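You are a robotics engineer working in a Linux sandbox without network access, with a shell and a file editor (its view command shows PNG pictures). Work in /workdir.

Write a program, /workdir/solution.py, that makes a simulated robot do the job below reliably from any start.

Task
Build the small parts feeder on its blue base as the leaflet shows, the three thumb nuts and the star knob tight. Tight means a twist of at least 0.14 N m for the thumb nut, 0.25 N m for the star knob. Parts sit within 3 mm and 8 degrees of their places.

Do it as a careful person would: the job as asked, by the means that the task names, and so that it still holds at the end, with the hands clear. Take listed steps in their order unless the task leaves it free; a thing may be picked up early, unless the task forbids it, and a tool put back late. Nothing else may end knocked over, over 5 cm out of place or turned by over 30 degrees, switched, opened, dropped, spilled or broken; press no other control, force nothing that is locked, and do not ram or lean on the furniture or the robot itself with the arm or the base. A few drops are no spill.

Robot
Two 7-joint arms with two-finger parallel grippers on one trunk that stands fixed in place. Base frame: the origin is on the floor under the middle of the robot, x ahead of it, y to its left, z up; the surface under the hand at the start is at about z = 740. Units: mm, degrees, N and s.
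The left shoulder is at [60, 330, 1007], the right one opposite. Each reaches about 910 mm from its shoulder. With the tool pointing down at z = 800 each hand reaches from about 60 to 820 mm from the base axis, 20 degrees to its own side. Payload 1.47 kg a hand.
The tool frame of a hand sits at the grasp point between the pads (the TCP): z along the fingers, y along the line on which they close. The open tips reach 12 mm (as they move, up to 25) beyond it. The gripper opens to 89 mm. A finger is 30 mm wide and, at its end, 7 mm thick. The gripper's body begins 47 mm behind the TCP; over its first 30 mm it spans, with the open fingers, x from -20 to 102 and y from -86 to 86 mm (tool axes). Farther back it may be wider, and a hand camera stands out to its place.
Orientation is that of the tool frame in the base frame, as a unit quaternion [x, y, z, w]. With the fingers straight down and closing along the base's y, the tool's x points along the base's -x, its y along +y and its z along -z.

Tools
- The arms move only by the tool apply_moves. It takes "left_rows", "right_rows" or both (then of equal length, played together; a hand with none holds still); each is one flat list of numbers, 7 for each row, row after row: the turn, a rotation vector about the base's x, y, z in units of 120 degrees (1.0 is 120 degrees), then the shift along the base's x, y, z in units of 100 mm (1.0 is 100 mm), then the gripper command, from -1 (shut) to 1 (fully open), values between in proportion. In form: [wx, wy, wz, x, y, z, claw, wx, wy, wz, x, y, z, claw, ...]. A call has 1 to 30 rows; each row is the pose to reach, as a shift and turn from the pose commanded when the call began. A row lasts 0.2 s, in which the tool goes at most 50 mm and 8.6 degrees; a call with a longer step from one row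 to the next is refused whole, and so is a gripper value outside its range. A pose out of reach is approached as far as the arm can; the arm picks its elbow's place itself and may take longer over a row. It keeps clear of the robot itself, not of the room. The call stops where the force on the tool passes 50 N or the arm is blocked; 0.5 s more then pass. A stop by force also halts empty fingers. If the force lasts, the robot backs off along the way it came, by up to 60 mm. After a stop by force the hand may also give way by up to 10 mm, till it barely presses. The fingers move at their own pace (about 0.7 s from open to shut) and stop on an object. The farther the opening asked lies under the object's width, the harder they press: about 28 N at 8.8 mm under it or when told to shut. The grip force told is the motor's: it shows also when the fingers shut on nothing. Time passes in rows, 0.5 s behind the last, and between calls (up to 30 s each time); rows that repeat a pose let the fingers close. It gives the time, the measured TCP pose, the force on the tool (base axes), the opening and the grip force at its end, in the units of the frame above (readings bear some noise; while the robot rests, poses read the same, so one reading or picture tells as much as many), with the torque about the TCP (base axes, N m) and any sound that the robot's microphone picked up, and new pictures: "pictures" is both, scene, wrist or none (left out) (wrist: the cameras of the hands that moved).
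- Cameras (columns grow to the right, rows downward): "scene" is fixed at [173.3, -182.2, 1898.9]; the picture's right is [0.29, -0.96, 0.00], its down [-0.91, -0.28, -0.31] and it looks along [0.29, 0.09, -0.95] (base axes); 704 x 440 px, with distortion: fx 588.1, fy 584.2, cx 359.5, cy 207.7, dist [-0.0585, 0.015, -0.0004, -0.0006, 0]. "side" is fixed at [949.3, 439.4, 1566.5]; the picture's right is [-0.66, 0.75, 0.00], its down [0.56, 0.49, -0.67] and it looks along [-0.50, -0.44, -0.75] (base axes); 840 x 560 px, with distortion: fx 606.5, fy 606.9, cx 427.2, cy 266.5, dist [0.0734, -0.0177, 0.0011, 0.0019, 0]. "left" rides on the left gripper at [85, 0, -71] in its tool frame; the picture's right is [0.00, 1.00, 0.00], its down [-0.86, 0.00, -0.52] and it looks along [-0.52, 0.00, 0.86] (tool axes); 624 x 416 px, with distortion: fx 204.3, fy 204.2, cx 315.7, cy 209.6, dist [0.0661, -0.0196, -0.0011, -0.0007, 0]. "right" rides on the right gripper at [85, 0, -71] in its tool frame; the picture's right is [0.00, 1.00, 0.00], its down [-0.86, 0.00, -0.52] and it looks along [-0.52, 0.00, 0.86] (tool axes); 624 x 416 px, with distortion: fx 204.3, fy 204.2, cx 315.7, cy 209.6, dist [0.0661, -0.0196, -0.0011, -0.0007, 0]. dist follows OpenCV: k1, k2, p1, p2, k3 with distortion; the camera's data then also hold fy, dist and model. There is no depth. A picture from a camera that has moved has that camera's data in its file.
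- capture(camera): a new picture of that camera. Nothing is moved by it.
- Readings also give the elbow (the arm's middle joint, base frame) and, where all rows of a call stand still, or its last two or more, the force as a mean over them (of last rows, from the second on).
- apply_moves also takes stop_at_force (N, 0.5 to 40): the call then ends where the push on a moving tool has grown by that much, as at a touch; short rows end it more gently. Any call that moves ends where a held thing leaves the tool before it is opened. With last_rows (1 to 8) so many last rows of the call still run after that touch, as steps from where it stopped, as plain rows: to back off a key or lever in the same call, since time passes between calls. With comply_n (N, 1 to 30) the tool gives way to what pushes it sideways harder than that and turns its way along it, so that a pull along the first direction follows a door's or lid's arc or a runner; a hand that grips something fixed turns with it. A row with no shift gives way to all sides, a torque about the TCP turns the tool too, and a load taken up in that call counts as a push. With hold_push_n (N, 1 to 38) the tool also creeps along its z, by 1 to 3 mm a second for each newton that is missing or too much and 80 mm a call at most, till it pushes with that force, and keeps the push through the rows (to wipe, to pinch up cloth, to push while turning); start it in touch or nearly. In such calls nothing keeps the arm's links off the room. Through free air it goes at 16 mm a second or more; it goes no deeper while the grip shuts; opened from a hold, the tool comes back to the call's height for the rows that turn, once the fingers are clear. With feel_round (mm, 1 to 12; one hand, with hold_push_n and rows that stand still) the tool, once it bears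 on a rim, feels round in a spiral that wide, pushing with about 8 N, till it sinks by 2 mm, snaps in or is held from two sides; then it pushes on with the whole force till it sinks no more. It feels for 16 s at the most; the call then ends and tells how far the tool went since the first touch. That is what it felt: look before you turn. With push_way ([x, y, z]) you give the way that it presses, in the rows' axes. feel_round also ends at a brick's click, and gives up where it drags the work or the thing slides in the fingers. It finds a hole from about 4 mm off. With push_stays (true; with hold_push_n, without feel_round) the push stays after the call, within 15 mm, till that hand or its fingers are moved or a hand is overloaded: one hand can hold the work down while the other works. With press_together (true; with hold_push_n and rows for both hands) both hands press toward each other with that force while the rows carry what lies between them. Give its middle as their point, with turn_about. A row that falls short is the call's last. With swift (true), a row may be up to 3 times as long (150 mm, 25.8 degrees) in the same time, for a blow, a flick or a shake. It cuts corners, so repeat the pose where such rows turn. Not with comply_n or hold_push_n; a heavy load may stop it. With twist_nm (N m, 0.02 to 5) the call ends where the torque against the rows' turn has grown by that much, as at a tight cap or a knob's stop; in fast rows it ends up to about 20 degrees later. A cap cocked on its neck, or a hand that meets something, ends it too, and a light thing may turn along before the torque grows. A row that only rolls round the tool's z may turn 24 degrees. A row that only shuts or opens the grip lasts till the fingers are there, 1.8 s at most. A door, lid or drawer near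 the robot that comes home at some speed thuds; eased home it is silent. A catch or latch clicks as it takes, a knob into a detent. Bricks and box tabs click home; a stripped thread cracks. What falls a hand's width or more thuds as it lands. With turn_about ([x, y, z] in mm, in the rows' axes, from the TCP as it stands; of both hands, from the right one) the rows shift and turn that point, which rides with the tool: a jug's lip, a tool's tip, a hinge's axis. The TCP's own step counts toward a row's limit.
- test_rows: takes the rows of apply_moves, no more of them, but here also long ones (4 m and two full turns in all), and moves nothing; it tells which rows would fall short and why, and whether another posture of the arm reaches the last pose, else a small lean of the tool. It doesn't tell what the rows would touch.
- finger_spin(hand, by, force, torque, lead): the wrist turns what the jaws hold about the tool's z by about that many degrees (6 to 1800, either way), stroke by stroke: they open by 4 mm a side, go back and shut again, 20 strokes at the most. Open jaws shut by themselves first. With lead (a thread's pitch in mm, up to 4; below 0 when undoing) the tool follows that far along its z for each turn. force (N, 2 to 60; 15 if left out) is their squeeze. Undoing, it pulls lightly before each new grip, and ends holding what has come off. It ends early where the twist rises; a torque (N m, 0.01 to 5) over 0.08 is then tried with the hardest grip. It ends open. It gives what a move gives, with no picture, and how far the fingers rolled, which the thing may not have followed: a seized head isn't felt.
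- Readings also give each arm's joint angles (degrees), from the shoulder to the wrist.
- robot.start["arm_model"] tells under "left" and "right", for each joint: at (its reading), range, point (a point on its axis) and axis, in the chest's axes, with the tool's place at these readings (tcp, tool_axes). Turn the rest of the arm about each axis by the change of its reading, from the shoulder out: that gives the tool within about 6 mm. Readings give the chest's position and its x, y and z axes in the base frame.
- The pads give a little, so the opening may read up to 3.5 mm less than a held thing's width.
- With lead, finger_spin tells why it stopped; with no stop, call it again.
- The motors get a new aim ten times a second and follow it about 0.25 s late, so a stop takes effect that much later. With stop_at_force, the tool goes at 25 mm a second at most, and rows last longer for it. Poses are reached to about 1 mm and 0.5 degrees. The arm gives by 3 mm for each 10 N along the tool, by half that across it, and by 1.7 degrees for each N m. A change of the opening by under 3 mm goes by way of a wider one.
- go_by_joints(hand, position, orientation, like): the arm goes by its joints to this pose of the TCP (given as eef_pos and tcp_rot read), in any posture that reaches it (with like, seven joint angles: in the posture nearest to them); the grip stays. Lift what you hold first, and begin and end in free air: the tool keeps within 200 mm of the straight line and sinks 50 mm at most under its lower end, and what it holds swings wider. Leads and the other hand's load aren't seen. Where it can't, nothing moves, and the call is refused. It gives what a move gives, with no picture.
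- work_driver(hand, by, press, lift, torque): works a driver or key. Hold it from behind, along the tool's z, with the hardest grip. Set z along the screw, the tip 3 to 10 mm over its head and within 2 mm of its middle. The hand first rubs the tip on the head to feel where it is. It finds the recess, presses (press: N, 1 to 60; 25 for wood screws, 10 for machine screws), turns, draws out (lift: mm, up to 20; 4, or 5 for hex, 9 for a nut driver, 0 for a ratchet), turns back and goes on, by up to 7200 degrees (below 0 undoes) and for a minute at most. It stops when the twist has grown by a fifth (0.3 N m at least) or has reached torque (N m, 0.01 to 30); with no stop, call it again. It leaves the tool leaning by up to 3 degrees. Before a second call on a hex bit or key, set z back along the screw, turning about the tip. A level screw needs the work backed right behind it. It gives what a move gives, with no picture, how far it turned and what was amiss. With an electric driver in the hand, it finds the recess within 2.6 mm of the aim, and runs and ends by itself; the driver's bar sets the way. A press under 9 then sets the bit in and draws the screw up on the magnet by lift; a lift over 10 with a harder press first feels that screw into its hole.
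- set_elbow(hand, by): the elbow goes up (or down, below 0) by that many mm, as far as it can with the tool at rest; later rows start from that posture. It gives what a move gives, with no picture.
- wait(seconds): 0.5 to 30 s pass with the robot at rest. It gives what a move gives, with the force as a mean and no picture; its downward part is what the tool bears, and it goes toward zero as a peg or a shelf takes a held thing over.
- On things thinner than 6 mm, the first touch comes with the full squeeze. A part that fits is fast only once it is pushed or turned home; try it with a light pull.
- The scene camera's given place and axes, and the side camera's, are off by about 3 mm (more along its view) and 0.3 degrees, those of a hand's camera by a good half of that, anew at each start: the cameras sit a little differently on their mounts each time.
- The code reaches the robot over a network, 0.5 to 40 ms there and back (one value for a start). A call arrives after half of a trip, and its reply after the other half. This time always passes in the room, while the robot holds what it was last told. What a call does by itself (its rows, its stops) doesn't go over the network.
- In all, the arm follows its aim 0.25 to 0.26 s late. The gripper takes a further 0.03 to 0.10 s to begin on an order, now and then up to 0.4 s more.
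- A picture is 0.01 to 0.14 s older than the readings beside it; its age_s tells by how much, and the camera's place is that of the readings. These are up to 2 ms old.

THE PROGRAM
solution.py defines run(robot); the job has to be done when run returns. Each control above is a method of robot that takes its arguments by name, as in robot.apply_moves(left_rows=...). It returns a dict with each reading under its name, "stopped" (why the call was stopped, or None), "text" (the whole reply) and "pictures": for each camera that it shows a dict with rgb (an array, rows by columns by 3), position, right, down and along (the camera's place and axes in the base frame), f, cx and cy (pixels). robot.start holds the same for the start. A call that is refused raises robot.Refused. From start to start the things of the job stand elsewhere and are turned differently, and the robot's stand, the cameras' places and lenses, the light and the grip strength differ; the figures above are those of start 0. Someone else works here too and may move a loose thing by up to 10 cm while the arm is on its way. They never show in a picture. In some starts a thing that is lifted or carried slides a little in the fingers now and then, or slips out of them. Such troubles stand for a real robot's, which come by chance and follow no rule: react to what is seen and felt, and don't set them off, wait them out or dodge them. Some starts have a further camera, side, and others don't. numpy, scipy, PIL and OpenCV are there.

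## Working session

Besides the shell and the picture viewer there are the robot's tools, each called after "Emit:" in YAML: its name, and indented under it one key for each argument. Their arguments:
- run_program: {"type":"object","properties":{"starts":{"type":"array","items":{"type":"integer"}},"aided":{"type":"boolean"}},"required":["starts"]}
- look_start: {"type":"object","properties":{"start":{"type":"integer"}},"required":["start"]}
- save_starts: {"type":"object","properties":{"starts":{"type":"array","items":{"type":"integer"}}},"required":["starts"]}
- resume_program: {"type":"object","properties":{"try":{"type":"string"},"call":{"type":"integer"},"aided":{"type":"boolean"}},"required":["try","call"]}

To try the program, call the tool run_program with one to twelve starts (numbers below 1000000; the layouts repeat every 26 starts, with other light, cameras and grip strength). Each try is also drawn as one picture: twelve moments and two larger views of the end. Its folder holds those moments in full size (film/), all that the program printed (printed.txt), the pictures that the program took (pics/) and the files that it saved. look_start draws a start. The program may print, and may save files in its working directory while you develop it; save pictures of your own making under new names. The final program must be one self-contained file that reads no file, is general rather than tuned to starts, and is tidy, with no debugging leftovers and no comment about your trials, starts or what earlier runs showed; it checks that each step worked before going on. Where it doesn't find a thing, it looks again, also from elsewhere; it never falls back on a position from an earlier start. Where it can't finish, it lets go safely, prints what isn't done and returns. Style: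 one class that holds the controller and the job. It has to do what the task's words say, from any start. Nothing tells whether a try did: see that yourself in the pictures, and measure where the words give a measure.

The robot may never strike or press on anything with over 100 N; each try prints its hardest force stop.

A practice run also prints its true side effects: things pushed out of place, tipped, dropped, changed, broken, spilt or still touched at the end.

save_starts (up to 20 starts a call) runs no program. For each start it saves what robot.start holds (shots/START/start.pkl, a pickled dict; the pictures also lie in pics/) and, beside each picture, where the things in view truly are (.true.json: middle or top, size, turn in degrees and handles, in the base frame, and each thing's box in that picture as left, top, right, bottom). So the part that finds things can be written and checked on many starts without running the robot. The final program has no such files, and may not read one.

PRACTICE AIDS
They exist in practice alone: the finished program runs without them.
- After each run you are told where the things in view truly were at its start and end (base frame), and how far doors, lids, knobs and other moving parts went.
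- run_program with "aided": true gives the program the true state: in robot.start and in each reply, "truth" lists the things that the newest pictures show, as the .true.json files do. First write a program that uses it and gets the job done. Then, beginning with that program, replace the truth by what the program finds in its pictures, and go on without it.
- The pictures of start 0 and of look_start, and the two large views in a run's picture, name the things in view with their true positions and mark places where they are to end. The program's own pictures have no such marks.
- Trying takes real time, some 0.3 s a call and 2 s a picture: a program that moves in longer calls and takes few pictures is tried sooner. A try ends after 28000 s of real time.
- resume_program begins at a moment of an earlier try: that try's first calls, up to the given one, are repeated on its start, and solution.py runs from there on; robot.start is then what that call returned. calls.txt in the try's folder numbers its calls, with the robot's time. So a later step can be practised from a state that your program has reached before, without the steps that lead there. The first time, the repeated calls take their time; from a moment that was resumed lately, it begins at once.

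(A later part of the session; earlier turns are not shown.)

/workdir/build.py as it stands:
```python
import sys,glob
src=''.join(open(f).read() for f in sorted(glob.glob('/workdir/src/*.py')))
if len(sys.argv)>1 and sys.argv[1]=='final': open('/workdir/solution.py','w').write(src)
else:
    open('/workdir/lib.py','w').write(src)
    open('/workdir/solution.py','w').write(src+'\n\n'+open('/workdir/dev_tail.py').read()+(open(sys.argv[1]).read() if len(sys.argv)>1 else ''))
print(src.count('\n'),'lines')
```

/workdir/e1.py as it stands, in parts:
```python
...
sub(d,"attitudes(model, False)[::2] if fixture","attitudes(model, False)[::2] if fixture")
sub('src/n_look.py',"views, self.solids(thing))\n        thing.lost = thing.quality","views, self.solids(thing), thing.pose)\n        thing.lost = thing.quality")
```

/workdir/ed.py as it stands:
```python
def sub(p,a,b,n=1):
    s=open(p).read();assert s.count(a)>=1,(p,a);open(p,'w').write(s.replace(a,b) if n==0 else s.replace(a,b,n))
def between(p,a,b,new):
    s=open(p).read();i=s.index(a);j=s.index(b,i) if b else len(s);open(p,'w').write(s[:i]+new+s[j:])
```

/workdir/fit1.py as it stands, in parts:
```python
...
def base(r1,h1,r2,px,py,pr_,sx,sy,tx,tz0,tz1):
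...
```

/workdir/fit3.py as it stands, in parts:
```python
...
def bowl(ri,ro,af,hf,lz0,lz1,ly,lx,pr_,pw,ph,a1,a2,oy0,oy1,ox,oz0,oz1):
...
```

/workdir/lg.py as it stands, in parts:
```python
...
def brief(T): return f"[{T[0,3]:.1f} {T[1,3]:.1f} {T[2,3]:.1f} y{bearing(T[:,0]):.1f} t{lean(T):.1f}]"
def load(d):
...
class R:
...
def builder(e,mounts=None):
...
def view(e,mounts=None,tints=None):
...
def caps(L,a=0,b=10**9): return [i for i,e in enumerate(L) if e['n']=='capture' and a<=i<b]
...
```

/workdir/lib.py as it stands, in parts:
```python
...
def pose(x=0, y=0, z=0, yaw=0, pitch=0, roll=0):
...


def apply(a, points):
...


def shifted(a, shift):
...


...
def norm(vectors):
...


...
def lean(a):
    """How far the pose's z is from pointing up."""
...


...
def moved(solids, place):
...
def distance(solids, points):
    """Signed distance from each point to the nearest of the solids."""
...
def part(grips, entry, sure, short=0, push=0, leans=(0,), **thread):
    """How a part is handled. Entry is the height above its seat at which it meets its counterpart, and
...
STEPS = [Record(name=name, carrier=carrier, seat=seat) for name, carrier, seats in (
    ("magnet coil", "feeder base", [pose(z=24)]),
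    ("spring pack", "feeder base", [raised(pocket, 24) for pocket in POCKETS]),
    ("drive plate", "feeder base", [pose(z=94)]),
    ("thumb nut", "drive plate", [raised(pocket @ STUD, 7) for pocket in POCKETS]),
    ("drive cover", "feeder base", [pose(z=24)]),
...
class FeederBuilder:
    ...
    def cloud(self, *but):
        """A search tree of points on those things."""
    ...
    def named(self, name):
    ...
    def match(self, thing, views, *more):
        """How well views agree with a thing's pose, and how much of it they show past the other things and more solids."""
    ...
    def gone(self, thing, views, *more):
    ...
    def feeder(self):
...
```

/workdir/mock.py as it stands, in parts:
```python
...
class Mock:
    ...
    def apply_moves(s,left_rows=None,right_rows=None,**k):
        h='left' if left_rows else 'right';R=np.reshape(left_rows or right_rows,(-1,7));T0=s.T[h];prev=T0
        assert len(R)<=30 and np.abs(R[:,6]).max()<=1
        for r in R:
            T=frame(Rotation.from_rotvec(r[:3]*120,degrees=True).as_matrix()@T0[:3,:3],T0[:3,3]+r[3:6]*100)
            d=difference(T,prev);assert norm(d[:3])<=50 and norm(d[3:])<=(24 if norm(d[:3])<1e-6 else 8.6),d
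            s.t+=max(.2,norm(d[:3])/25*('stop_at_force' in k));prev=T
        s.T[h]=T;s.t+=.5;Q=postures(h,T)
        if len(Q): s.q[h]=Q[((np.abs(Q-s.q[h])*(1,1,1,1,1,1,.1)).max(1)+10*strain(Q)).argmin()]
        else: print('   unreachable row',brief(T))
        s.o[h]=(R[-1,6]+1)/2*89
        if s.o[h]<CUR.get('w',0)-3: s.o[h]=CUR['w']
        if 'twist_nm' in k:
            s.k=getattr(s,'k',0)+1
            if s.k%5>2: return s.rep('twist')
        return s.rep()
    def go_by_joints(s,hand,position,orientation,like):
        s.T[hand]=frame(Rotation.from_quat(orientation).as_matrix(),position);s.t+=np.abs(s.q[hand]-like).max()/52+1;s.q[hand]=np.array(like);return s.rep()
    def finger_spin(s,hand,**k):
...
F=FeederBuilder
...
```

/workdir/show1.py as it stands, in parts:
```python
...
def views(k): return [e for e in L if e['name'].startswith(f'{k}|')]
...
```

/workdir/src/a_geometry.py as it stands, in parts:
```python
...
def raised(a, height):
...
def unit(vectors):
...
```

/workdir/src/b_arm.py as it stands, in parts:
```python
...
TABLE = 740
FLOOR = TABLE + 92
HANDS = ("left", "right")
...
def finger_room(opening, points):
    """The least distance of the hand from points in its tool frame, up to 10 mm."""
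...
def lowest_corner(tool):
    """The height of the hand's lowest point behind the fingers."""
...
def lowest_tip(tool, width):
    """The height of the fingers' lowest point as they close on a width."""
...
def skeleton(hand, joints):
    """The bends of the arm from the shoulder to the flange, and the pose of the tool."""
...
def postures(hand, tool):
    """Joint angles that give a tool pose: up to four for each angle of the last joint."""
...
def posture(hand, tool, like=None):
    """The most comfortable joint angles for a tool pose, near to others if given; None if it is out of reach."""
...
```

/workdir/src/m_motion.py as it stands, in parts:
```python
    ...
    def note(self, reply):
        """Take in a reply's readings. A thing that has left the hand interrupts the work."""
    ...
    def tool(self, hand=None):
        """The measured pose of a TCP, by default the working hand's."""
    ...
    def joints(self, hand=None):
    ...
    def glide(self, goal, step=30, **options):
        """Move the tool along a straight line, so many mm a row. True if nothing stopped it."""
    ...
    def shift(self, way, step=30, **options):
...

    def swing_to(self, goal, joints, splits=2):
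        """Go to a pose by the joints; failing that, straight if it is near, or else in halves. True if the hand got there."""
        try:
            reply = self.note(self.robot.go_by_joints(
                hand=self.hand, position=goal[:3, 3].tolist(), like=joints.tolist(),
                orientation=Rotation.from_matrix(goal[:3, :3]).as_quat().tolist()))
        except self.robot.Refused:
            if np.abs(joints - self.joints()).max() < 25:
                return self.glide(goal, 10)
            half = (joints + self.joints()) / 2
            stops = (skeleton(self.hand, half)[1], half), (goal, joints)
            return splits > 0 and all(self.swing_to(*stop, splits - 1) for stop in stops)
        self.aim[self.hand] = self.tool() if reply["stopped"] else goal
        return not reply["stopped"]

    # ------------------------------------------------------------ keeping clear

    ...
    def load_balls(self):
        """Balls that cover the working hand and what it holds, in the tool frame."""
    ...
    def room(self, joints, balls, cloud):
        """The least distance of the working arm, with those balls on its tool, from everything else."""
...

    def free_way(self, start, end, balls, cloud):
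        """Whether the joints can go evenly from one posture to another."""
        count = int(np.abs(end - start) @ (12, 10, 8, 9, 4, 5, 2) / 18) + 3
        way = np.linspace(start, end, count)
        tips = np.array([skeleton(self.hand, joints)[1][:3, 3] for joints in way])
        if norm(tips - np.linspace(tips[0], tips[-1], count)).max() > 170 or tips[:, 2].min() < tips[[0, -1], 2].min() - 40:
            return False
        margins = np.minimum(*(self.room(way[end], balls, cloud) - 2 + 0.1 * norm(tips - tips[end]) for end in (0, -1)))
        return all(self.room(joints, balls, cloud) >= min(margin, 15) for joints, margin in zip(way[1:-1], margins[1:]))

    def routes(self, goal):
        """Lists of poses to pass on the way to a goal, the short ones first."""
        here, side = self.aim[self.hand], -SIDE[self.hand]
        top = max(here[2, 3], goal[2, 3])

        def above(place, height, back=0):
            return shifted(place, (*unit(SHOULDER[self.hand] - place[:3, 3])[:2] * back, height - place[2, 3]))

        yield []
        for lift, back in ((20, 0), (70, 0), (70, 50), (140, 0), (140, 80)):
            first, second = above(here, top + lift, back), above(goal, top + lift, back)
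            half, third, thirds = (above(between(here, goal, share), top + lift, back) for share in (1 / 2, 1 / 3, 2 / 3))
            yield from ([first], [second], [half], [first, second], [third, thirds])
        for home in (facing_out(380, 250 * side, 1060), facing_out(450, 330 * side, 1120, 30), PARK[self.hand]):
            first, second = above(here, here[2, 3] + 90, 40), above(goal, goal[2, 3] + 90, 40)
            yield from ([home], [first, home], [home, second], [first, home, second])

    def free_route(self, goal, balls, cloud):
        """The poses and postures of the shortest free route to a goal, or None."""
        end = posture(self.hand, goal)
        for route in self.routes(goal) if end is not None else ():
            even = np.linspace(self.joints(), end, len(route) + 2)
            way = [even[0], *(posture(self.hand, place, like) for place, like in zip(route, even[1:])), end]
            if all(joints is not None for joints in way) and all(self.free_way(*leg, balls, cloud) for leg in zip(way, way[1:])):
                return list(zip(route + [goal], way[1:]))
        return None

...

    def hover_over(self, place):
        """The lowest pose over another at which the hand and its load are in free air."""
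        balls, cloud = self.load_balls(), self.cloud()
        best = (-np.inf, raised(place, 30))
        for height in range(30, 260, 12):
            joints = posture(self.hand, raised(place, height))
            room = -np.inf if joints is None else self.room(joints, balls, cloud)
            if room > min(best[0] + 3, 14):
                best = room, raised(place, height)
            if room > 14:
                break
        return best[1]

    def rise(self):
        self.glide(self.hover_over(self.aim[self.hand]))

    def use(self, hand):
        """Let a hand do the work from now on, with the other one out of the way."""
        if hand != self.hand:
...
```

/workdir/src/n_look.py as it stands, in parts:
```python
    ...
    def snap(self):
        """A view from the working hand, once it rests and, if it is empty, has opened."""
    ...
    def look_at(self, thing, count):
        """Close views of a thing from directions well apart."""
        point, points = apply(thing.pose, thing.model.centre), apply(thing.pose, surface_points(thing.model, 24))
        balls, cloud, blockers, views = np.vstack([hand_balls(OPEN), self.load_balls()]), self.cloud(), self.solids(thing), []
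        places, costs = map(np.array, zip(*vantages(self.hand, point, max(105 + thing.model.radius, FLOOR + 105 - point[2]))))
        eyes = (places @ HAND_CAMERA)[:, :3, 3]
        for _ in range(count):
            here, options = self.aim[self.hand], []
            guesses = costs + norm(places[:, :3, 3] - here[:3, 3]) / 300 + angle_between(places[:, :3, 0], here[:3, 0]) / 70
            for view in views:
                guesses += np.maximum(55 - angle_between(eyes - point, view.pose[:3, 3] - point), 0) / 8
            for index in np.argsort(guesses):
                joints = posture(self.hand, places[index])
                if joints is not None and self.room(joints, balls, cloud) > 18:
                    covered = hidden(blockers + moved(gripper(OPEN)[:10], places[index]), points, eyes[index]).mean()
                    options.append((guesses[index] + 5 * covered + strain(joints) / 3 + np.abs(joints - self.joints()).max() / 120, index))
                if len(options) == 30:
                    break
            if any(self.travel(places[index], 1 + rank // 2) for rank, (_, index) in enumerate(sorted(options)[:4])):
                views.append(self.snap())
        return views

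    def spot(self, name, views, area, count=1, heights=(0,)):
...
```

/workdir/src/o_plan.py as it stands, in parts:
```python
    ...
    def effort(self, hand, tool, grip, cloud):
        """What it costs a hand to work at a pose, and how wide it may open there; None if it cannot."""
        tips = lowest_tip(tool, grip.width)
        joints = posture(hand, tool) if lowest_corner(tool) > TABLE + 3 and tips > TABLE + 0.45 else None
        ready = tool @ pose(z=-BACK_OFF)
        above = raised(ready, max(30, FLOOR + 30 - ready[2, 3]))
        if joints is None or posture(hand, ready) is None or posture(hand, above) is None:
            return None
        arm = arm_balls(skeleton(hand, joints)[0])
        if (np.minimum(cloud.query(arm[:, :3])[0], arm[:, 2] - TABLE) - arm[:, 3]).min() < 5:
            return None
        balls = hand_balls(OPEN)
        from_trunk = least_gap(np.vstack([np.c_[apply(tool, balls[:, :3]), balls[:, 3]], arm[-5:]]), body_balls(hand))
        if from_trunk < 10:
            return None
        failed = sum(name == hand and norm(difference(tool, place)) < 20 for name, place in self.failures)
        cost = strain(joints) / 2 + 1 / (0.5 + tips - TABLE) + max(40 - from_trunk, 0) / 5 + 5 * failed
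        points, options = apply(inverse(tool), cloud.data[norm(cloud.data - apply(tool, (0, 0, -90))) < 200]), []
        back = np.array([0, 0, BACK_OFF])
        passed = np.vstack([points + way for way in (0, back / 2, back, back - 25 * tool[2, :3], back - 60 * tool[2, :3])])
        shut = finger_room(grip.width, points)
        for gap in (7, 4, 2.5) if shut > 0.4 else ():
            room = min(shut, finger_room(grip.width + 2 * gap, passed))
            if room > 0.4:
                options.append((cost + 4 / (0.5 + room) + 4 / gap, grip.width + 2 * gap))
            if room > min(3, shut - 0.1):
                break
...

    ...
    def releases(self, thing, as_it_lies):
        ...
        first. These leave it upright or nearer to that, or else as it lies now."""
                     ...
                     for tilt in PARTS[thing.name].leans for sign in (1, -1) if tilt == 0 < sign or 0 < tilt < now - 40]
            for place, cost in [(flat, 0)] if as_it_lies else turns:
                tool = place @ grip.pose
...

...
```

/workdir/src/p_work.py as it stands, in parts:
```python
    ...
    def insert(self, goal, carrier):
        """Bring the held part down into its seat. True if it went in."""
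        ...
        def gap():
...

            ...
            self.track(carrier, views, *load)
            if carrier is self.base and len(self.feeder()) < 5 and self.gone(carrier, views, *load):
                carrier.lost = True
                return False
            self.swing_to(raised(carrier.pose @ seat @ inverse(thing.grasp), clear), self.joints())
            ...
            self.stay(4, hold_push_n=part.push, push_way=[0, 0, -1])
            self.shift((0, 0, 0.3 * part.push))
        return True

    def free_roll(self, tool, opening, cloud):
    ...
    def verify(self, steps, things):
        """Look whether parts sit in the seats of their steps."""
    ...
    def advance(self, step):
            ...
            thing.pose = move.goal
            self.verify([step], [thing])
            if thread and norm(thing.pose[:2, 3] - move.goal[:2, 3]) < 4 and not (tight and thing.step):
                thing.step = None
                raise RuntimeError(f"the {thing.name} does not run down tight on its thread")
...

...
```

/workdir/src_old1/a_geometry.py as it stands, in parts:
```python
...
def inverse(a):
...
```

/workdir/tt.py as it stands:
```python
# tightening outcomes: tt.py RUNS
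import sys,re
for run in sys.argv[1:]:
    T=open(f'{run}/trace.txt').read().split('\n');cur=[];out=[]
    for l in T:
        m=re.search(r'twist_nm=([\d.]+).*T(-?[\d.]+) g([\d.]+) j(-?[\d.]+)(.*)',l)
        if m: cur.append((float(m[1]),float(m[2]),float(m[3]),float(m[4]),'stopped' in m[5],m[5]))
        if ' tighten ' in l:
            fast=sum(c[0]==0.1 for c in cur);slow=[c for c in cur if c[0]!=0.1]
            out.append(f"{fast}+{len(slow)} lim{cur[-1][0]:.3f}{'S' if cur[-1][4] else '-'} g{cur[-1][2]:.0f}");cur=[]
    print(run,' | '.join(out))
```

```bash
cd /workdir; cat > /tmp/e2.py <<'EOF'
import sys; sys.path.insert(0,'/workdir')
from ed import *
p='src/m_motion.py'
between(p,"    def swing_to(","    # ------------------------------------------------------------ keeping clear",'''    def swing_to(self, goal, joints, splits=3):
        """Go to a pose by the joints, in halves if the swing is wide or is refused. True if the hand got there."""
        half = (joints + self.joints()) / 2
        middle, ends = skeleton(self.hand, half)[1], np.array([goal, self.tool()])[:, :3, 3]
        if norm(middle[:3, 3] - ends.mean(0)) < 140 and middle[2, 3] > ends[:, 2].min() - 30:
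            try:
                reply = self.note(self.robot.go_by_joints(
                    hand=self.hand, position=goal[:3, 3].tolist(), like=joints.tolist(),
                    orientation=Rotation.from_matrix(goal[:3, :3]).as_quat().tolist()))
                self.aim[self.hand] = self.tool() if reply["stopped"] else goal
                return not reply["stopped"]
            except self.robot.Refused:
                if np.abs(joints - self.joints()).max() < 20:
                    return self.glide(goal, 10)
        return splits > 0 and self.swing_to(middle, half, splits - 1) and self.swing_to(goal, joints, splits - 1)

''')
between(p,"    def free_way(","    def routes(",'''    def free_way(self, stops, balls, cloud):
        """Whether the joints can go evenly through a list of postures. Only near its ends may there be little room."""
        way = np.vstack([np.linspace(start, end, int(np.abs(end - start) @ (12, 10, 8, 9, 4, 5, 2) / 18) + 3)
                         for start, end in zip(stops, stops[1:])])
        tips = np.array([skeleton(self.hand, joints)[1][:3, 3] for joints in way])
        margins = np.minimum(*(self.room(way[end], balls, cloud) - 2 + 0.1 * norm(tips - tips[end]) for end in (0, -1)))
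        return all(self.room(joints, balls, cloud) >= min(margin, 15) for joints, margin in zip(way[1:-1], margins[1:]))

''')
sub(p,"all(self.free_way(*leg, balls, cloud) for leg in zip(way, way[1:]))","self.free_way(way, balls, cloud)")
p='src/o_plan.py'
sub(p,"for place, cost in [(flat, 0)] if as_it_lies else turns:","for place, cost in [(flat, 0), (shifted(thing.pose, -thing.pose[:3, 3]), 4)] if as_it_lies else turns:")
p='src/n_look.py'
sub(p,'''                views.append(self.snap())
        return views
''','''                views.append(self.snap())
        return views or [self.snap()]
''')
EOF
python3 /tmp/e2.py; python3 build.py; ls v/found*
```

```text
2052 lines
v/found26.pkl
v/found27.pkl
v/found40.pkl
v/found43.pkl
v/found45.pkl
v/found49.pkl
```

```bash
cd /workdir; export OMP_NUM_THREADS=1; cat > w4.py <<'EOF'
from lg import *
for run in sys.argv[1:]:
    L=load(run);S=[e['state']['things'] for e in L if 'state' in e and len(e['state']['things'])>=19]
    if not S: print(run,'none');continue
    out=[]
    for i,t in enumerate(S[0]):
        c=next((s[i] for s in S if s[i].get('checked') and not s[i].get('lost')),t)
        out.append((t['name'],c['pose'],c['quality']))
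    pickle.dump(out,open(f"v/found{run.split('start')[1]}.pkl",'wb'));print(run,len(out),sum(lean(p)>9 for _,p,_ in out))
    del L
EOF
python3 w4.py $(cd runs; ls -d 019* 020* 012_start13 012_start21 012_start4 )
python3 - <<'EOF'
import sys; sys.path.insert(0,'/workdir')
from ed import *
p='/workdir/mock.py'
sub(p,"""    def go_by_joints(s,hand,position,orientation,like):
""","""    def hit(s,h,tools,what):
        b=CUR['b'];pts=b.cloud(*([CUR['target']] if CUR.get('target') else [])).data;worst=(9,'')
        for T in tools:
            near=pts[norm(pts-T[:3,3])<330];worst=min(worst,(finger_room(round(s.o[h]),apply(inverse(T),near)),'hand'+brief(T)))
            worst=min(worst,(min(lowest_corner(T),lowest_tip(T,s.o[h])+3)-TABLE,'table'+brief(T)))
            if b.held and what=='joints': worst=min(worst,(distance(moved(b.held.model.solids,T@b.held.grasp),near[norm(near-T[:3,3])<200]).min(initial=9),'load'+brief(T)))
        if worst[0]<(3 if what=='joints' else 0): print('   CLOSE',what,round(s.t),round(worst[0],1),worst[1],b.held and b.held.name)
    def go_by_joints(s,hand,position,orientation,like):
        if np.abs(s.q[hand]-like).max()>6: s.hit(hand,[skeleton(hand,q)[1] for q in np.linspace(s.q[hand],like,14)[1:]],'joints')
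""")
sub(p,"""        s.T[h]=T;s.t+=.5;Q""","""        if not k and norm(T[:3,3]-T0[:3,3])>20: s.hit(h,[between(T0,T,x) for x in np.linspace(.15,1,8)],'rows')
        s.T[h]=T;s.t+=.5;Q""")
EOF
ls v/found* | tr -d 'a-z/.' | tr '\n' ' '
```

```text
012_start13 none
012_start21 none
012_start4 none
019_start52 19 4
019_start54 19 1
019_start55 19 1
019_start61 19 1
019_start62 19 2
019_start69 19 4
019_start71 19 0
019_start74 19 2
020_start57 19 1
020_start58 19 1
020_start60 19 1
020_start63 19 1
020_start67 19 2
020_start70 19 2
020_start72 19 1
020_start77 19 1
26 27 40 43 45 49 52 54 55 57 58 60 61 62 63 67 69 70 71 72 74 77 
```

```bash
cd /workdir; export OMP_NUM_THREADS=1 OPENBLAS_NUM_THREADS=1; (python3 mock.py 60 67 70 52 54 55 57 58 > o1.txt 2>&1 &  python3 mock.py 61 62 63 69 71 72 74 77 > o2.txt 2>&1; wait); cat o1.txt o2.txt | cut -c1-200 | head -80
```

```text
   CLOSE rows 735 -1.6 hand[510.9 -191.3 909.6 y-98.1 t148.0] track wiper
60 t 798 calls 535 cpu 41 rests 1 failed 0 open 0
67 t 835 calls 560 cpu 36 rests 2 failed 0 open 0
   CLOSE rows 777 -3.7 hand[462.9 -193.1 899.9 y92.0 t118.4] air jet
70 t 920 calls 605 cpu 40 rests 4 failed 0 open 0
52 t 1013 calls 667 cpu 48 rests 7 failed 0 open 0
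54 t 856 calls 563 cpu 41 rests 2 failed 0 open 0
55 t 769 calls 522 cpu 33 rests 1 failed 0 open 0
57 t 810 calls 531 cpu 30 rests 1 failed 0 open 0
58 t 806 calls 531 cpu 34 rests 1 failed 0 open 0
61 t 868 calls 570 cpu 43 rests 2 failed 0 open 0
62 t 913 calls 602 cpu 40 rests 4 failed 0 open 0
63 t 810 calls 551 cpu 37 rests 2 failed 0 open 0
69 t 949 calls 615 cpu 45 rests 4 failed 0 open 0
71 t 909 calls 600 cpu 45 rests 4 failed 0 open 0
   CLOSE rows 570 -2.9 hand[512.4 40.6 794.0 y86.5 t167.9] centre cone
   CLOSE joints 572 2.9 load[512.7 41.1 916.5 y86.6 t167.9] centre cone
72 t 835 calls 556 cpu 37 rests 2 failed 0 open 0
74 t 952 calls 623 cpu 45 rests 5 failed 0 open 0
77 t 785 calls 533 cpu 33 rests 1 failed 0 open 0
```

```bash
cd /workdir; export OMP_NUM_THREADS=1; cat > w5.py <<'EOF'
from lg import *
for run in sys.argv[1:]:
    L=load(run);R={}
    for i in caps(L):
        e=L[i];st=e['state']
        if st['held'] is None or e['k']['camera'] not in HANDS: continue
        b=builder(e);t=b.held
        if norm(b.tool()[:2,3]-b.base.pose[:2,3])>120: continue
        step=next(s for s in STEPS if s.name==t.name);c=b.named(step.carrier)[0]
        q,sh=b.match(c,[view(e)],*moved(t.model.solids,b.tool()@t.grasp))
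        R.setdefault(t.name.split()[-1],[]).append((round(float(q),2),round(float(sh),2)))
    print(run,' '.join(f'{n}{min(v)}' for n,v in R.items()).replace(', ','/'));del L
EOF
(python3 w5.py $(cd runs; ls -d 019*) > o1.txt 2>&1 & python3 w5.py $(cd runs; ls -d 020*) > o2.txt 2>&1; wait); cat o1.txt o2.txt
```

```text
019_start52 coil(1.55/1.55) pack(1.52/1.2) plate(1.48/0.28) nut(0.69/2.02) cover(1.56/0.17) bowl(1.4/0.24) cone(1.18/1.44) washer(1.14/1.52) knob(1.2/1.32) gate(1.36/0.34) jet(0.97/1.25) wiper(1.46/0.39)
019_start54 coil(1.65/1.52) pack(1.69/1.08) plate(1.47/0.23) nut(0.99/1.85) cover(1.31/0.16) bowl(1.32/0.21) cone(1.17/1.51) washer(1.28/1.52) knob(1.25/1.24) gate(1.13/1.35) jet(1.14/1.01) wiper(1.12/1.5)
019_start55 coil(1.66/1.48) pack(1.53/1.15) plate(1.73/0.24) nut(1.09/2.02) cover(1.74/0.17) bowl(0.97/0.1) cone(1.37/1.43) washer(1.29/1.48) knob(1.22/1.29) gate(1.45/0.32) jet(1.42/0.32) wiper(1.11/0.24)
019_start61 coil(1.68/1.57) pack(1.48/1.2) plate(1.82/0.25) nut(0.95/1.84) cover(1.29/0.15) bowl(0.93/0.1) cone(1.24/1.37) washer(1.15/1.48) knob(1.33/1.33) gate(1.06/1.42) jet(1.25/0.32) wiper(1.19/0.29)
019_start62 coil(1.6/1.57) pack(1.49/1.23) plate(1.75/0.27) nut(1.17/0.92) cover(1.29/0.13) bowl(1.08/0.1) cone(1.36/1.42) washer(1.14/1.53) knob(1.32/1.27) gate(1.09/1.32) jet(1.01/1.29) wiper(1.11/1.52)
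019_start69 coil(1.49/1.55) pack(1.45/1.28) plate(1.56/0.27) nut(1.12/1.88) cover(1.08/0.16) bowl(1.51/0.2) cone(1.24/1.42) washer(1.0/1.52) knob(1.3/1.36) gate(1.05/1.33) jet(1.01/1.28) wiper(1.22/0.3)
019_start71 coil(1.66/1.56) pack(1.32/1.21) plate(0.59/0.03) nut(0.57/2.08) cover(1.63/0.16) bowl(1.11/0.15) cone(1.38/1.49) washer(0.88/1.47) knob(1.21/1.26) gate(0.95/1.56) jet(1.41/0.13) wiper(1.47/0.09)
019_start74 coil(1.67/1.56) pack(1.39/1.18) plate(1.68/0.23) nut(1.22/1.99) cover(1.29/0.16) bowl(1.42/0.13) cone(1.33/1.52) washer(1.01/1.5) knob(1.15/1.27) gate(1.03/1.17) jet(1.08/1.26) wiper(1.12/1.29)
020_start57 coil(1.66/1.56) pack(1.45/1.19) plate(1.67/0.27) nut(1.02/1.82) cover(1.53/0.16) bowl(0.7/0.11) cone(1.35/1.48) washer(1.19/1.52) knob(1.23/1.26) gate(1.51/0.33) jet(1.11/1.26) wiper(1.21/0.31)
020_start58 coil(1.66/1.55) pack(1.49/1.19) plate(1.67/0.3) nut(0.88/1.83) cover(1.14/0.16) bowl(2.01/0.11) cone(1.41/1.46) washer(1.16/1.54) knob(1.29/1.45) gate(1.46/0.35) jet(1.45/0.27) wiper(1.16/0.32)
020_start60 coil(1.58/1.55) pack(1.46/1.22) plate(1.63/0.3) nut(0.97/1.82) cover(1.44/0.17) bowl(1.37/0.23) cone(1.4/1.44) washer(1.21/1.49) knob(1.22/1.29) gate(1.64/0.34) jet(1.04/1.3)
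020_start63 coil(1.65/1.5) pack(1.46/1.19) plate(1.95/0.32) nut(1.0/1.86) cover(1.44/0.17) bowl(0.83/0.09) cone(1.24/1.44) washer(1.3/1.53) knob(1.27/1.28) gate(1.03/1.4) jet(1.02/1.3) wiper(0.95/1.32)
020_start67 coil(1.66/1.58) pack(1.51/1.18) plate(1.62/0.3) nut(-0.8/0.83)
020_start70 coil(1.63/1.55) pack(1.4/1.2) plate(1.92/0.28) nut(1.22/2.01) cover(1.4/0.16) bowl(1.0/0.1) cone(1.31/1.5) washer(1.18/1.49) knob(1.35/1.31) gate(1.13/1.28)
020_start72 coil(1.66/1.55) pack(1.42/1.21) plate(1.79/0.31) nut(1.15/0.93) cover(1.53/0.16) bowl(1.34/0.11) cone(1.22/1.53) washer(1.21/1.52) knob(1.34/1.28) gate(1.09/1.4) jet(1.12/0.31) wiper(1.08/1.35)
020_start77 coil(1.71/1.55) pack(1.5/1.2) plate(1.93/0.32) nut(0.92/1.85) cover(1.32/0.15) bowl(0.88/0.1) cone(1.22/1.48) washer(1.11/1.48) knob(1.18/1.34) gate(1.1/1.32) jet(1.0/1.26) wiper(1.1/1.23)
```

```bash
cd /workdir; cat > /tmp/e3.py <<'EOF'
import sys; sys.path.insert(0,'/workdir')
from ed import *
p='src/p_work.py'
sub(p,"""            if carrier is self.base and len(self.feeder()) < 5 and self.gone(carrier, views, *load):
                carrier.lost = True
""","""            if self.gone(carrier, views, *load):
                self.base.lost = True
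""")
sub(p,"""            self.verify([step], [thing])
""","""            self.verify([step], [thing])
            self.shaken |= thing.step is None
""")
sub(p,"""            self.shift((0, 0, 0.3 * part.push))
        return True
""","""            self.shift((0, 0, 0.3 * part.push))
        return not part.thread or gap() > -6
""")
p='src/m_motion.py'
between(p,"    def hover_over(","    def rise(",'''    def hover_over(self, place):
        """The lowest pose over another at which the hand and its load are in free air. Beside the
        feeder the way up slants outward, to pass the lugs of its bowl."""
        balls, cloud = self.load_balls(), self.cloud()
        outward = (place - self.base.pose)[:3, 3] * (1, 1, 0)
        beside = 88 < norm(outward) < 170 and place[2, 3] < FLOOR and self.named("feeder bowl")[0].step is not None
        best = (-np.inf, raised(place, 30))
        for height in range(30, 260, 12):
            there = shifted(raised(place, height), unit(outward) * 0.35 * height * beside)
            joints = posture(self.hand, there)
            room = -np.inf if joints is None else self.room(joints, balls, cloud)
            if room > min(best[0] + 3, 14):
                best = room, there
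            if room > 14:
                break
        return best[1]

''')
p='src/o_plan.py'
sub(p,"shut = finger_room(grip.width, points)","shut = finger_room(grip.width, np.vstack([points - height * tool[2, :3] for height in (0, 12, 25)]))")
EOF
python3 /tmp/e3.py; python3 build.py; grep -n "^def unit" -A4 src/a_geometry.py; export OMP_NUM_THREADS=1 OPENBLAS_NUM_THREADS=1; (python3 mock.py 60 67 70 52 54 55 57 58 26 27 40 > o1.txt 2>&1 &  python3 mock.py 61 62 63 69 71 72 74 77 43 45 49 > o2.txt 2>&1; wait); cat o1.txt o2.txt | cut -c1-200 | head -80
```

```text
2057 lines
74:def unit(vectors):
75-    return vectors / (norm(vectors)[..., None] + 1e-12)
76-
77-
78-def wrap(degrees):
Still running in the background as job /tmp/bash_jobs.1000/ac87a361af84 (pid 2746).
```

```bash
cd /workdir; sleep 45; cat o1.txt o2.txt | cut -c1-200 | head -80
```

```text
Stopped: the thumb nut would not go in. Not done: thumb nut, thumb nut, thumb nut, drive cover, feeder bowl, centre cone, clamp washer, star knob, light gate, air jet, track wiper.
60 t 1603 calls 1139 cpu 70 rests 30 failed 0 open 11
Stopped: the thumb nut would not go in. Not done: thumb nut, thumb nut, thumb nut, drive cover, feeder bowl, centre cone, clamp washer, star knob, light gate, air jet, track wiper.
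67 t 1692 calls 1183 cpu 78 rests 31 failed 0 open 11
Stopped: the thumb nut would not go in. Not done: thumb nut, thumb nut, thumb nut, drive cover, feeder bowl, centre cone, clamp washer, star knob, light gate, air jet, track wiper.
70 t 1669 calls 1156 cpu 83 rests 31 failed 0 open 11
Stopped: the thumb nut would not go in. Not done: thumb nut, thumb nut, thumb nut, drive cover, feeder bowl, centre cone, clamp washer, star knob, light gate, air jet, track wiper.
52 t 1670 calls 1134 cpu 67 rests 31 failed 0 open 11
Stopped: the thumb nut would not go in. Not done: thumb nut, thumb nut, thumb nut, drive cover, feeder bowl, centre cone, clamp washer, star knob, light gate, air jet, track wiper.
54 t 1598 calls 1134 cpu 63 rests 30 failed 0 open 11
Stopped: the thumb nut would not go in. Not done: thumb nut, thumb nut, thumb nut, drive cover, feeder bowl, centre cone, clamp washer, star knob, light gate, air jet, track wiper.
55 t 1641 calls 1173 cpu 62 rests 30 failed 0 open 11
Stopped: the thumb nut would not go in. Not done: thumb nut, thumb nut, thumb nut, drive cover, feeder bowl, centre cone, clamp washer, star knob, light gate, air jet, track wiper.
57 t 1758 calls 1194 cpu 72 rests 31 failed 0 open 11
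Stopped: the thumb nut would not go in. Not done: thumb nut, thumb nut, thumb nut, drive cover, feeder bowl, centre cone, clamp washer, star knob, light gate, air jet, track wiper.
58 t 1750 calls 1192 cpu 65 rests 30 failed 0 open 11
Stopped: the thumb nut would not go in. Not done: thumb nut, thumb nut, thumb nut, drive cover, feeder bowl, centre cone, clamp washer, star knob, light gate, air jet, track wiper.
61 t 1662 calls 1184 cpu 80 rests 30 failed 0 open 11
Stopped: the thumb nut would not go in. Not done: thumb nut, thumb nut, thumb nut, drive cover, feeder bowl, centre cone, clamp washer, star knob, light gate, air jet, track wiper.
62 t 1743 calls 1209 cpu 71 rests 30 failed 0 open 11
Stopped: the thumb nut would not go in. Not done: thumb nut, thumb nut, thumb nut, drive cover, feeder bowl, centre cone, clamp washer, star knob, light gate, air jet, track wiper.
63 t 1661 calls 1148 cpu 73 rests 30 failed 0 open 11
Stopped: the thumb nut would not go in. Not done: thumb nut, thumb nut, thumb nut, drive cover, feeder bowl, centre cone, clamp washer, star knob, light gate, air jet, track wiper.
69 t 1704 calls 1182 cpu 80 rests 31 failed 0 open 11
Stopped: the thumb nut would not go in. Not done: thumb nut, thumb nut, thumb nut, drive cover, feeder bowl, centre cone, clamp washer, star knob, light gate, air jet, track wiper.
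71 t 1739 calls 1219 cpu 108 rests 31 failed 0 open 11
Stopped: the thumb nut would not go in. Not done: thumb nut, thumb nut, thumb nut, drive cover, feeder bowl, centre cone, clamp washer, star knob, light gate, air jet, track wiper.
72 t 1670 calls 1187 cpu 71 rests 31 failed 0 open 11
Stopped: the thumb nut would not go in. Not done: thumb nut, thumb nut, thumb nut, drive cover, feeder bowl, centre cone, clamp washer, star knob, light gate, air jet, track wiper.
74 t 1664 calls 1156 cpu 62 rests 31 failed 0 open 11
```

```bash
cd /workdir; pkill -f mock.py; python3 - <<'EOF'
import sys; sys.path.insert(0,'/workdir')
from ed import *
sub('src/p_work.py',"        return not part.thread or gap() > -6\n","        return True\n")
EOF
python3 build.py; export OMP_NUM_THREADS=1 OPENBLAS_NUM_THREADS=1; (timeout 500 python3 mock.py 60 67 70 52 54 55 > o1.txt 2>&1 &  timeout 500 python3 mock.py 61 62 69 71 72 74 > o2.txt 2>&1; wait); cat o1.txt o2.txt | cut -c1-200 | head -80
```

```text
2057 lines
60 t 796 calls 535 cpu 40 rests 1 failed 0 open 0
67 t 835 calls 560 cpu 39 rests 2 failed 0 open 0
70 t 917 calls 604 cpu 42 rests 4 failed 0 open 0
52 t 1005 calls 666 cpu 48 rests 7 failed 0 open 0
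54 t 853 calls 564 cpu 40 rests 2 failed 0 open 0
   CLOSE joints 514 -3.2 load[571.0 58.0 933.7 y64.1 t178.8] centre cone
55 t 766 calls 520 cpu 34 rests 1 failed 0 open 0
   CLOSE joints 730 -0.7 hand[625.7 -109.0 853.6 y-123.2 t168.0] None
   CLOSE joints 739 -5.8 load[478.6 -162.1 945.6 y-26.8 t177.1] light gate
61 t 861 calls 568 cpu 42 rests 2 failed 0 open 0
62 t 913 calls 602 cpu 44 rests 4 failed 0 open 0
69 t 951 calls 616 cpu 46 rests 4 failed 0 open 0
71 t 909 calls 600 cpu 44 rests 4 failed 0 open 0
72 t 867 calls 574 cpu 43 rests 3 failed 0 open 0
74 t 945 calls 623 cpu 49 rests 5 failed 0 open 0
```

```bash
cd /workdir; export OMP_NUM_THREADS=1 OPENBLAS_NUM_THREADS=1; cat > /tmp/hook.py <<'EOF'
_sw=F.swing_to
def sw(b,goal,j,*a):
    if LO<b.robot.t<HI:
        balls,cloud=b.load_balls(),b.cloud()
        print('swing',round(b.robot.t),b.hand,brief(b.tool()),'->',brief(goal),b.joints().round(),j.round(),[round(b.room(q,balls,cloud)) for q in np.linspace(b.joints(),j,8)],brief(skeleton(b.hand,b.joints())[1]))
    return _sw(b,goal,j,*a)
F.swing_to=sw;LO,HI=map(int,os.environ['W'].split());print(brief(b.base.pose))
EOF
(W="505 517" HOOK=/tmp/hook.py python3 mock.py 55 > o1.txt 2>&1 & W="724 741" HOOK=/tmp/hook.py python3 mock.py 61 > o2.txt 2>&1; wait); cat o1.txt o2.txt
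```

```text
[522.9 -12.6 740.0 y-93.4 t0.1]
swing 514 right [584.7 157.7 842.2 y78.5 t179.9] -> [522.8 -13.0 965.2 y56.6 t179.9] [ 43.  66.  -2.  35.   2.  79. -36.] [ 30.  18.   6.  95.  -2.  68. -21.] [-21, 3, 19, 3, -6, 1, 17, 26] [584.7 157.7 842.2 y78.5 t179.9]
   CLOSE joints 514 -3.2 load[571.0 58.0 933.7 y64.1 t178.8] centre cone
55 t 766 calls 520 cpu 35 rests 1 failed 0 open 0
[468.8 -71.8 740.0 y-88.9 t0.1]
swing 724 left [584.7 -45.9 981.1 y4.7 t180.0] -> [528.5 -230.3 911.1 y-40.3 t160.0] [38. 37. -5. 62.  3. 80. 39.] [53. 41. -3. 74. -2. 45. 12.] [61, 51, 38, 28, 24, 27, 36, 40] [584.7 -45.9 981.1 y4.7 t180.0]
swing 726 left [528.5 -230.3 911.1 y-40.3 t160.0] -> [561.4 -188.6 981.1 y-69.0 t162.5] [53. 41. -3. 74. -2. 45. 12.] [ 44.  40.   0.  64.   7.  60. -27.] [40, 51, 53, 48, 45, 45, 48, 54] [528.5 -230.3 911.1 y-40.3 t160.0]
swing 728 left [561.4 -188.6 981.1 y-69.0 t162.5] -> [594.4 -146.8 981.1 y-97.4 t165.4] [ 44.  40.   0.  64.   7.  60. -27.] [ 36.  49.   4.  46.   9.  76. -60.] [54, 53, 54, 56, 57, 55, 53, 53] [561.4 -188.6 981.1 y-69.0 t162.5]
swing 730 left [594.4 -146.8 981.1 y-97.4 t165.4] -> [627.3 -105.1 842.9 y-125.3 t168.0] [ 36.  49.   4.  46.   9.  76. -60.] [ 32.  65.   5.  38.   8.  78. -93.] [53, 35, 20, 13, 7, -1, 2, -7] [594.4 -146.8 981.1 y-97.4 t165.4]
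   CLOSE joints 730 -0.7 hand[625.7 -109.0 853.6 y-123.2 t168.0] None
swing 739 left [629.1 -109.4 849.3 y-125.3 t168.0] -> [382.8 -134.1 983.5 y36.2 t168.1] [ 30.  70.  14.  28.  -1.  83. -90.] [ 52.  19.  10.  90. -16.  73. 102.] [-31, -8, 7, 2, -4, -2, 10, 23] [629.1 -109.4 849.3 y-125.3 t168.0]
   CLOSE joints 739 -5.8 load[478.6 -162.1 945.6 y-26.8 t177.1] light gate
61 t 861 calls 568 cpu 42 rests 2 failed 0 open 0
```

```bash
cd /workdir; python3 - <<'EOF'
import sys; sys.path.insert(0,'/workdir')
from ed import *
p='src/m_motion.py'
sub(p,"""        for height in range(30, 260, 12):
            there = shifted(raised(place, height), unit(outward) * 0.35 * height * beside)
""","""        for slant, height in itertools.product((0.3, 0.15, 0) if beside else (0,), range(30, 260, 12)):
            there = shifted(raised(place, height), unit(outward) * slant * height)
""")
sub(p,"""        margins = np.minimum(*(self.room(way[end], balls, cloud) - 2 + 0.1 * norm(tips - tips[end]) for end in (0, -1)))
        return all(self.room(joints, balls, cloud) >= min(margin, 15) for joints, margin in zip(way[1:-1], margins[1:]))
""","""        margins = np.full(len(way), 15.0)
        for end in (0, -1):
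            room, gone = self.room(way[end], balls, cloud) - 2, norm(tips - tips[end])
            margins = np.min([margins, room + 0.5 * gone, max(room, 2) + 0.1 * gone], 0)
        return all(self.room(joints, balls, cloud) >= margin for joints, margin in zip(way, margins))
""")
EOF
python3 build.py; export OMP_NUM_THREADS=1 OPENBLAS_NUM_THREADS=1; (timeout 560 python3 mock.py 55 60 70 57 58 63 77 45 > o1.txt 2>&1 &  timeout 560 python3 mock.py 61 71 72 27 40 49 67 69 > o2.txt 2>&1; wait); cat o1.txt o2.txt | cut -c1-200 | head -80
```

```text
2060 lines
55 t 768 calls 521 cpu 34 rests 1 failed 0 open 0
60 t 796 calls 535 cpu 41 rests 1 failed 0 open 0
70 t 918 calls 604 cpu 45 rests 4 failed 0 open 0
57 t 810 calls 531 cpu 40 rests 1 failed 0 open 0
58 t 806 calls 531 cpu 36 rests 1 failed 0 open 0
63 t 808 calls 550 cpu 40 rests 2 failed 0 open 0
77 t 784 calls 533 cpu 36 rests 1 failed 0 open 0
45 t 909 calls 601 cpu 46 rests 4 failed 0 open 0
61 t 866 calls 569 cpu 42 rests 2 failed 0 open 0
71 t 910 calls 601 cpu 46 rests 4 failed 0 open 0
72 t 868 calls 574 cpu 46 rests 3 failed 0 open 0
27 t 827 calls 549 cpu 41 rests 2 failed 0 open 0
40 t 920 calls 612 cpu 45 rests 4 failed 0 open 0
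49 t 1045 calls 694 cpu 59 rests 7 failed 0 open 0
67 t 835 calls 560 cpu 40 rests 2 failed 0 open 0
69 t 951 calls 616 cpu 47 rests 4 failed 0 open 0
```

```bash
cd /workdir; export OMP_NUM_THREADS=1; for s in 57 58 63 72 77; do echo == $s; grep -E "lose|False|FAILED|REFUSED|LOST|gone|None" runs/020_start$s/trace.txt | cut -c1-150 | head -40; done; python3 q6.py 020_start57 020_start58 020_start63 020_start70 020_start72 020_start77; python3 tt.py runs/020*
```

```text
== 57
  120.3 #82 inspect thumb nut left 3v q0.29LOST[746.7 -48.4 747.3 y12.8 t43.0] truth d[208.5 -64.    5.7] y4.0 t0 (1.6s)
  736.8 #497 travel FAILED [363.2 -298.1 882.1 y166.3 t180.0] (0.5s)
  736.8 #497 travel FAILED [379.3 -352.9 905.8 y166.3 t180.0] (0.6s)
  751.8 #508 gone feeder bowl (0.0s)
  758.8 #517 inspect feeder bowl right 3v q0.63LOST[538.8 -515.4 740.2 y-79.0 t0.2] truth d[-61.4  70.8   0.3] y-79.0 t0 (1.6s)
== 58
 1319.8 #895 seated air jet False q1.23 off[ 2.   3.5 -3.9  0.1 -0.   0.8] truth d[ 2.9  3.7 -4. ] y147.0 t0 (0.0s)
== 63
  530.2 #372 REFUSED go_by_joints it found no way there; nothing moved
  532.5 #373 REFUSED go_by_joints it found no way there; nothing moved
  534.0 #374 REFUSED go_by_joints it found no way there; nothing moved
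  534.8 #375 travel FAILED [195.3 -202.4 881.5 y-65.4 t180.0] (0.0s)
  997.8 #649 pick centre cone False o68.2 g0.1 F[-0.1, 0.1, -0.1]  (0.1s)
 1003.5 #655 inspect centre cone right 2v q-1.26LOST[328.9 187.2 740.0 y-179.0 t0.0] truth d[ 65.9 -16.9   0. ] y103.0 t0 (0.7s)
 1318.0 #865 REFUSED go_by_joints it found no way there; nothing moved
== 72
  560.1 #385 pick thumb nut False o32.6 g0.0 F[0.2, 1.2, -0.3]  (0.1s)
  567.7 #394 inspect thumb nut right 3v q-0.89LOST[424.2 -264.5 748.0 y179.7 t0.0] truth d[-17.8  25.4   0.4] y129.0 t0 (1.0s)
  580.2 #403 inspect thumb nut right 3v q-0.20LOST[294.2 -279.3 762.8 y171.7 t180.0] truth d[2.2 3.8 8.4] y-129.0 t0 (1.2s)
  590.8 #413 inspect thumb nut right 3v q-1.59LOST[576.4 -134.9 867.5 y136.4 t90.0] truth d[ 14.  -22.9  19.5] y-113.0 t0 (0.8s)
== 77
  124.8 #86 lose magnet coil[651.5 114.2 741.7 y100.7 t0.3] (0.1s)
  137.2 #98 inspect magnet coil left 3v q-0.66LOST[651.5 114.2 741.7 y100.7 t0.3] truth d[-65.7 -12.   17.5] y-82.0 t93 (1.2s)
  187.3 #130 lose magnet coil[686.2 120.1 760.1 y-82.0 t92.7] (0.1s)
  507.6 #368 inspect drive plate right 2v q0.85LOST[423.5 243.9 740.2 y164.3 t0.1] truth d[-89.4  -6.1  -0.6] y169.0 t0 (0.9s)
 1223.1 #819 lose star knob[517.2 87.2 739.8 y-0.1 t0.1] (0.1s)
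 1235.5 #831 inspect star knob left 3v q-1.16LOST[517.2 87.2 739.8 y-0.1 t0.1]  (1.2s)
 1242.5 #840 inspect star knob left 3v q-1.08LOST[346.7 35.0 801.6 y174.7 t145.3]  (1.0s)
 1280.4 #874 lose star knob[517.9 86.9 769.2 y-38.5 t105.0] (0.0s)
 1295.4 #887 inspect star knob left 3v q-1.24LOST[517.9 86.9 769.2 y-38.5 t105.0]  (1.2s)
 1333.0 #916 lose star knob[531.7 129.4 771.8 y-40.5 t120.7] (0.1s)
 1346.2 #928 inspect star knob left 3v q-1.20LOST[531.7 129.4 771.8 y-40.5 t120.7]  (1.1s)
 1354.7 #937 inspect star knob left 3v q-0.60LOST[347.2 35.5 814.6 y160.2 t137.3]  (0.9s)
 1365.9 #948 inspect star knob left 3v q-0.91LOST[503.5 -3.9 899.3 y-110.2 t143.3]  (0.7s)
 1374.0 #957 inspect star knob left 3v q-0.15LOST[487.3 -30.7 886.7 y-176.9 t130.7]  (0.7s)
 1414.1 #996 inspect star knob right 3v q0.29LOST[614.3 -120.7 762.3 y-112.5 t93.3] truth d[-58.1 -24.8   5.5] y-105.0 t63 (1.6s)
 1423.8 #1007 plan star knob REST None (0.3s)
 1423.8 #1007 plan star knob REST None (0.3s)
 1423.8 #1007 plan star knob REST None (0.3s)
 1423.8 #1007 plan star knob REST None (0.3s)
 1435.0 #1017 plan star knob REST None (0.2s)
 1435.0 #1017 plan star knob REST None (0.2s)
 1435.0 #1017 plan star knob REST None (0.2s)
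 1435.0 #1017 plan star knob REST None (0.2s)
 1442.8 #1026 plan star knob REST None (0.2s)
 1442.8 #1026 plan star knob REST None (0.2s)
 1442.8 #1026 plan star knob REST None (0.2s)
 1442.8 #1026 plan star knob REST None (0.2s)
 1455.2 #1037 plan star knob REST None (0.2s)
 1455.2 #1037 plan star knob REST None (0.2s)
 1455.2 #1037 plan star knob REST None (0.2s)
 1455.2 #1037 plan star knob REST None (0.2s)
 1467.8 #1047 plan star knob REST None (0.3s)
 1467.8 #1047 plan star knob REST None (0.3s)
 1467.8 #1047 plan star knob REST None (0.3s)
 1467.8 #1047 plan star knob REST None (0.3s)
 1480.7 #1058 plan star knob REST None (0.2s)
 1480.7 #1058 plan star knob REST None (0.2s)
 1480.7 #1058 plan star knob REST None (0.2s)
 1480.7 #1058 plan star knob REST None (0.2s)
 1493.3 #1068 plan star knob REST None (0.3s)
020_start57 2
  352#267-268 bowl [ 535 -520  762]->[ 566 -556  762] t0 while pack
  353#268-269 bowl [ 566 -556  762]->[ 596 -591  762] t0 while pack
020_start58 0
  
020_start63 0
  
020_start70 0
  
020_start72 0
  
020_start77 3
  123#83-84 coil [651 112 773]->[650 113 785] t0 while 
  186#127-128 coil [717 126 757]->[717 126 769] t93 while 
  507#364-365 plate [424 244 777]->[513 250 778] t0 while pack
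runs/020_start57 18+2 lim0.182S g28 | 18+2 lim0.182S g28 | 18+2 lim0.182S g28 | 14+1 lim0.350S g28
runs/020_start58 18+2 lim0.182S g28 | 36+2 lim0.182S g28 | 18+2 lim0.182S g28 | 14+1 lim0.350S g24
runs/020_start60 17+10 lim0.147S g25 | 18+5 lim0.147S g25 | 18+5 lim0.147S g24 | 14+1 lim0.350S g25
runs/020_start63 18+2 lim0.182S g26 | 31+3 lim0.168S g26 | 18+3 lim0.168S g26 | 14+1 lim0.350S g22
runs/020_start67 1+0 lim0.100- g0 | 1+0 lim0.100- g0 | 1+0 lim0.100- g0
runs/020_start70 18+2 lim0.182S g28 | 18+2 lim0.182S g28 | 18+2 lim0.182S g28 | 14+1 lim0.350S g28
runs/020_start72 16+4 lim0.157S g25 | 18+5 lim0.147S g25 | 18+4 lim0.157S g25 | 14+1 lim0.350S g23
runs/020_start77 16+3 lim0.168S g28 | 27+2 lim0.182S g28 | 18+2 lim0.182S g28 | 14+1 lim0.350S g28
```

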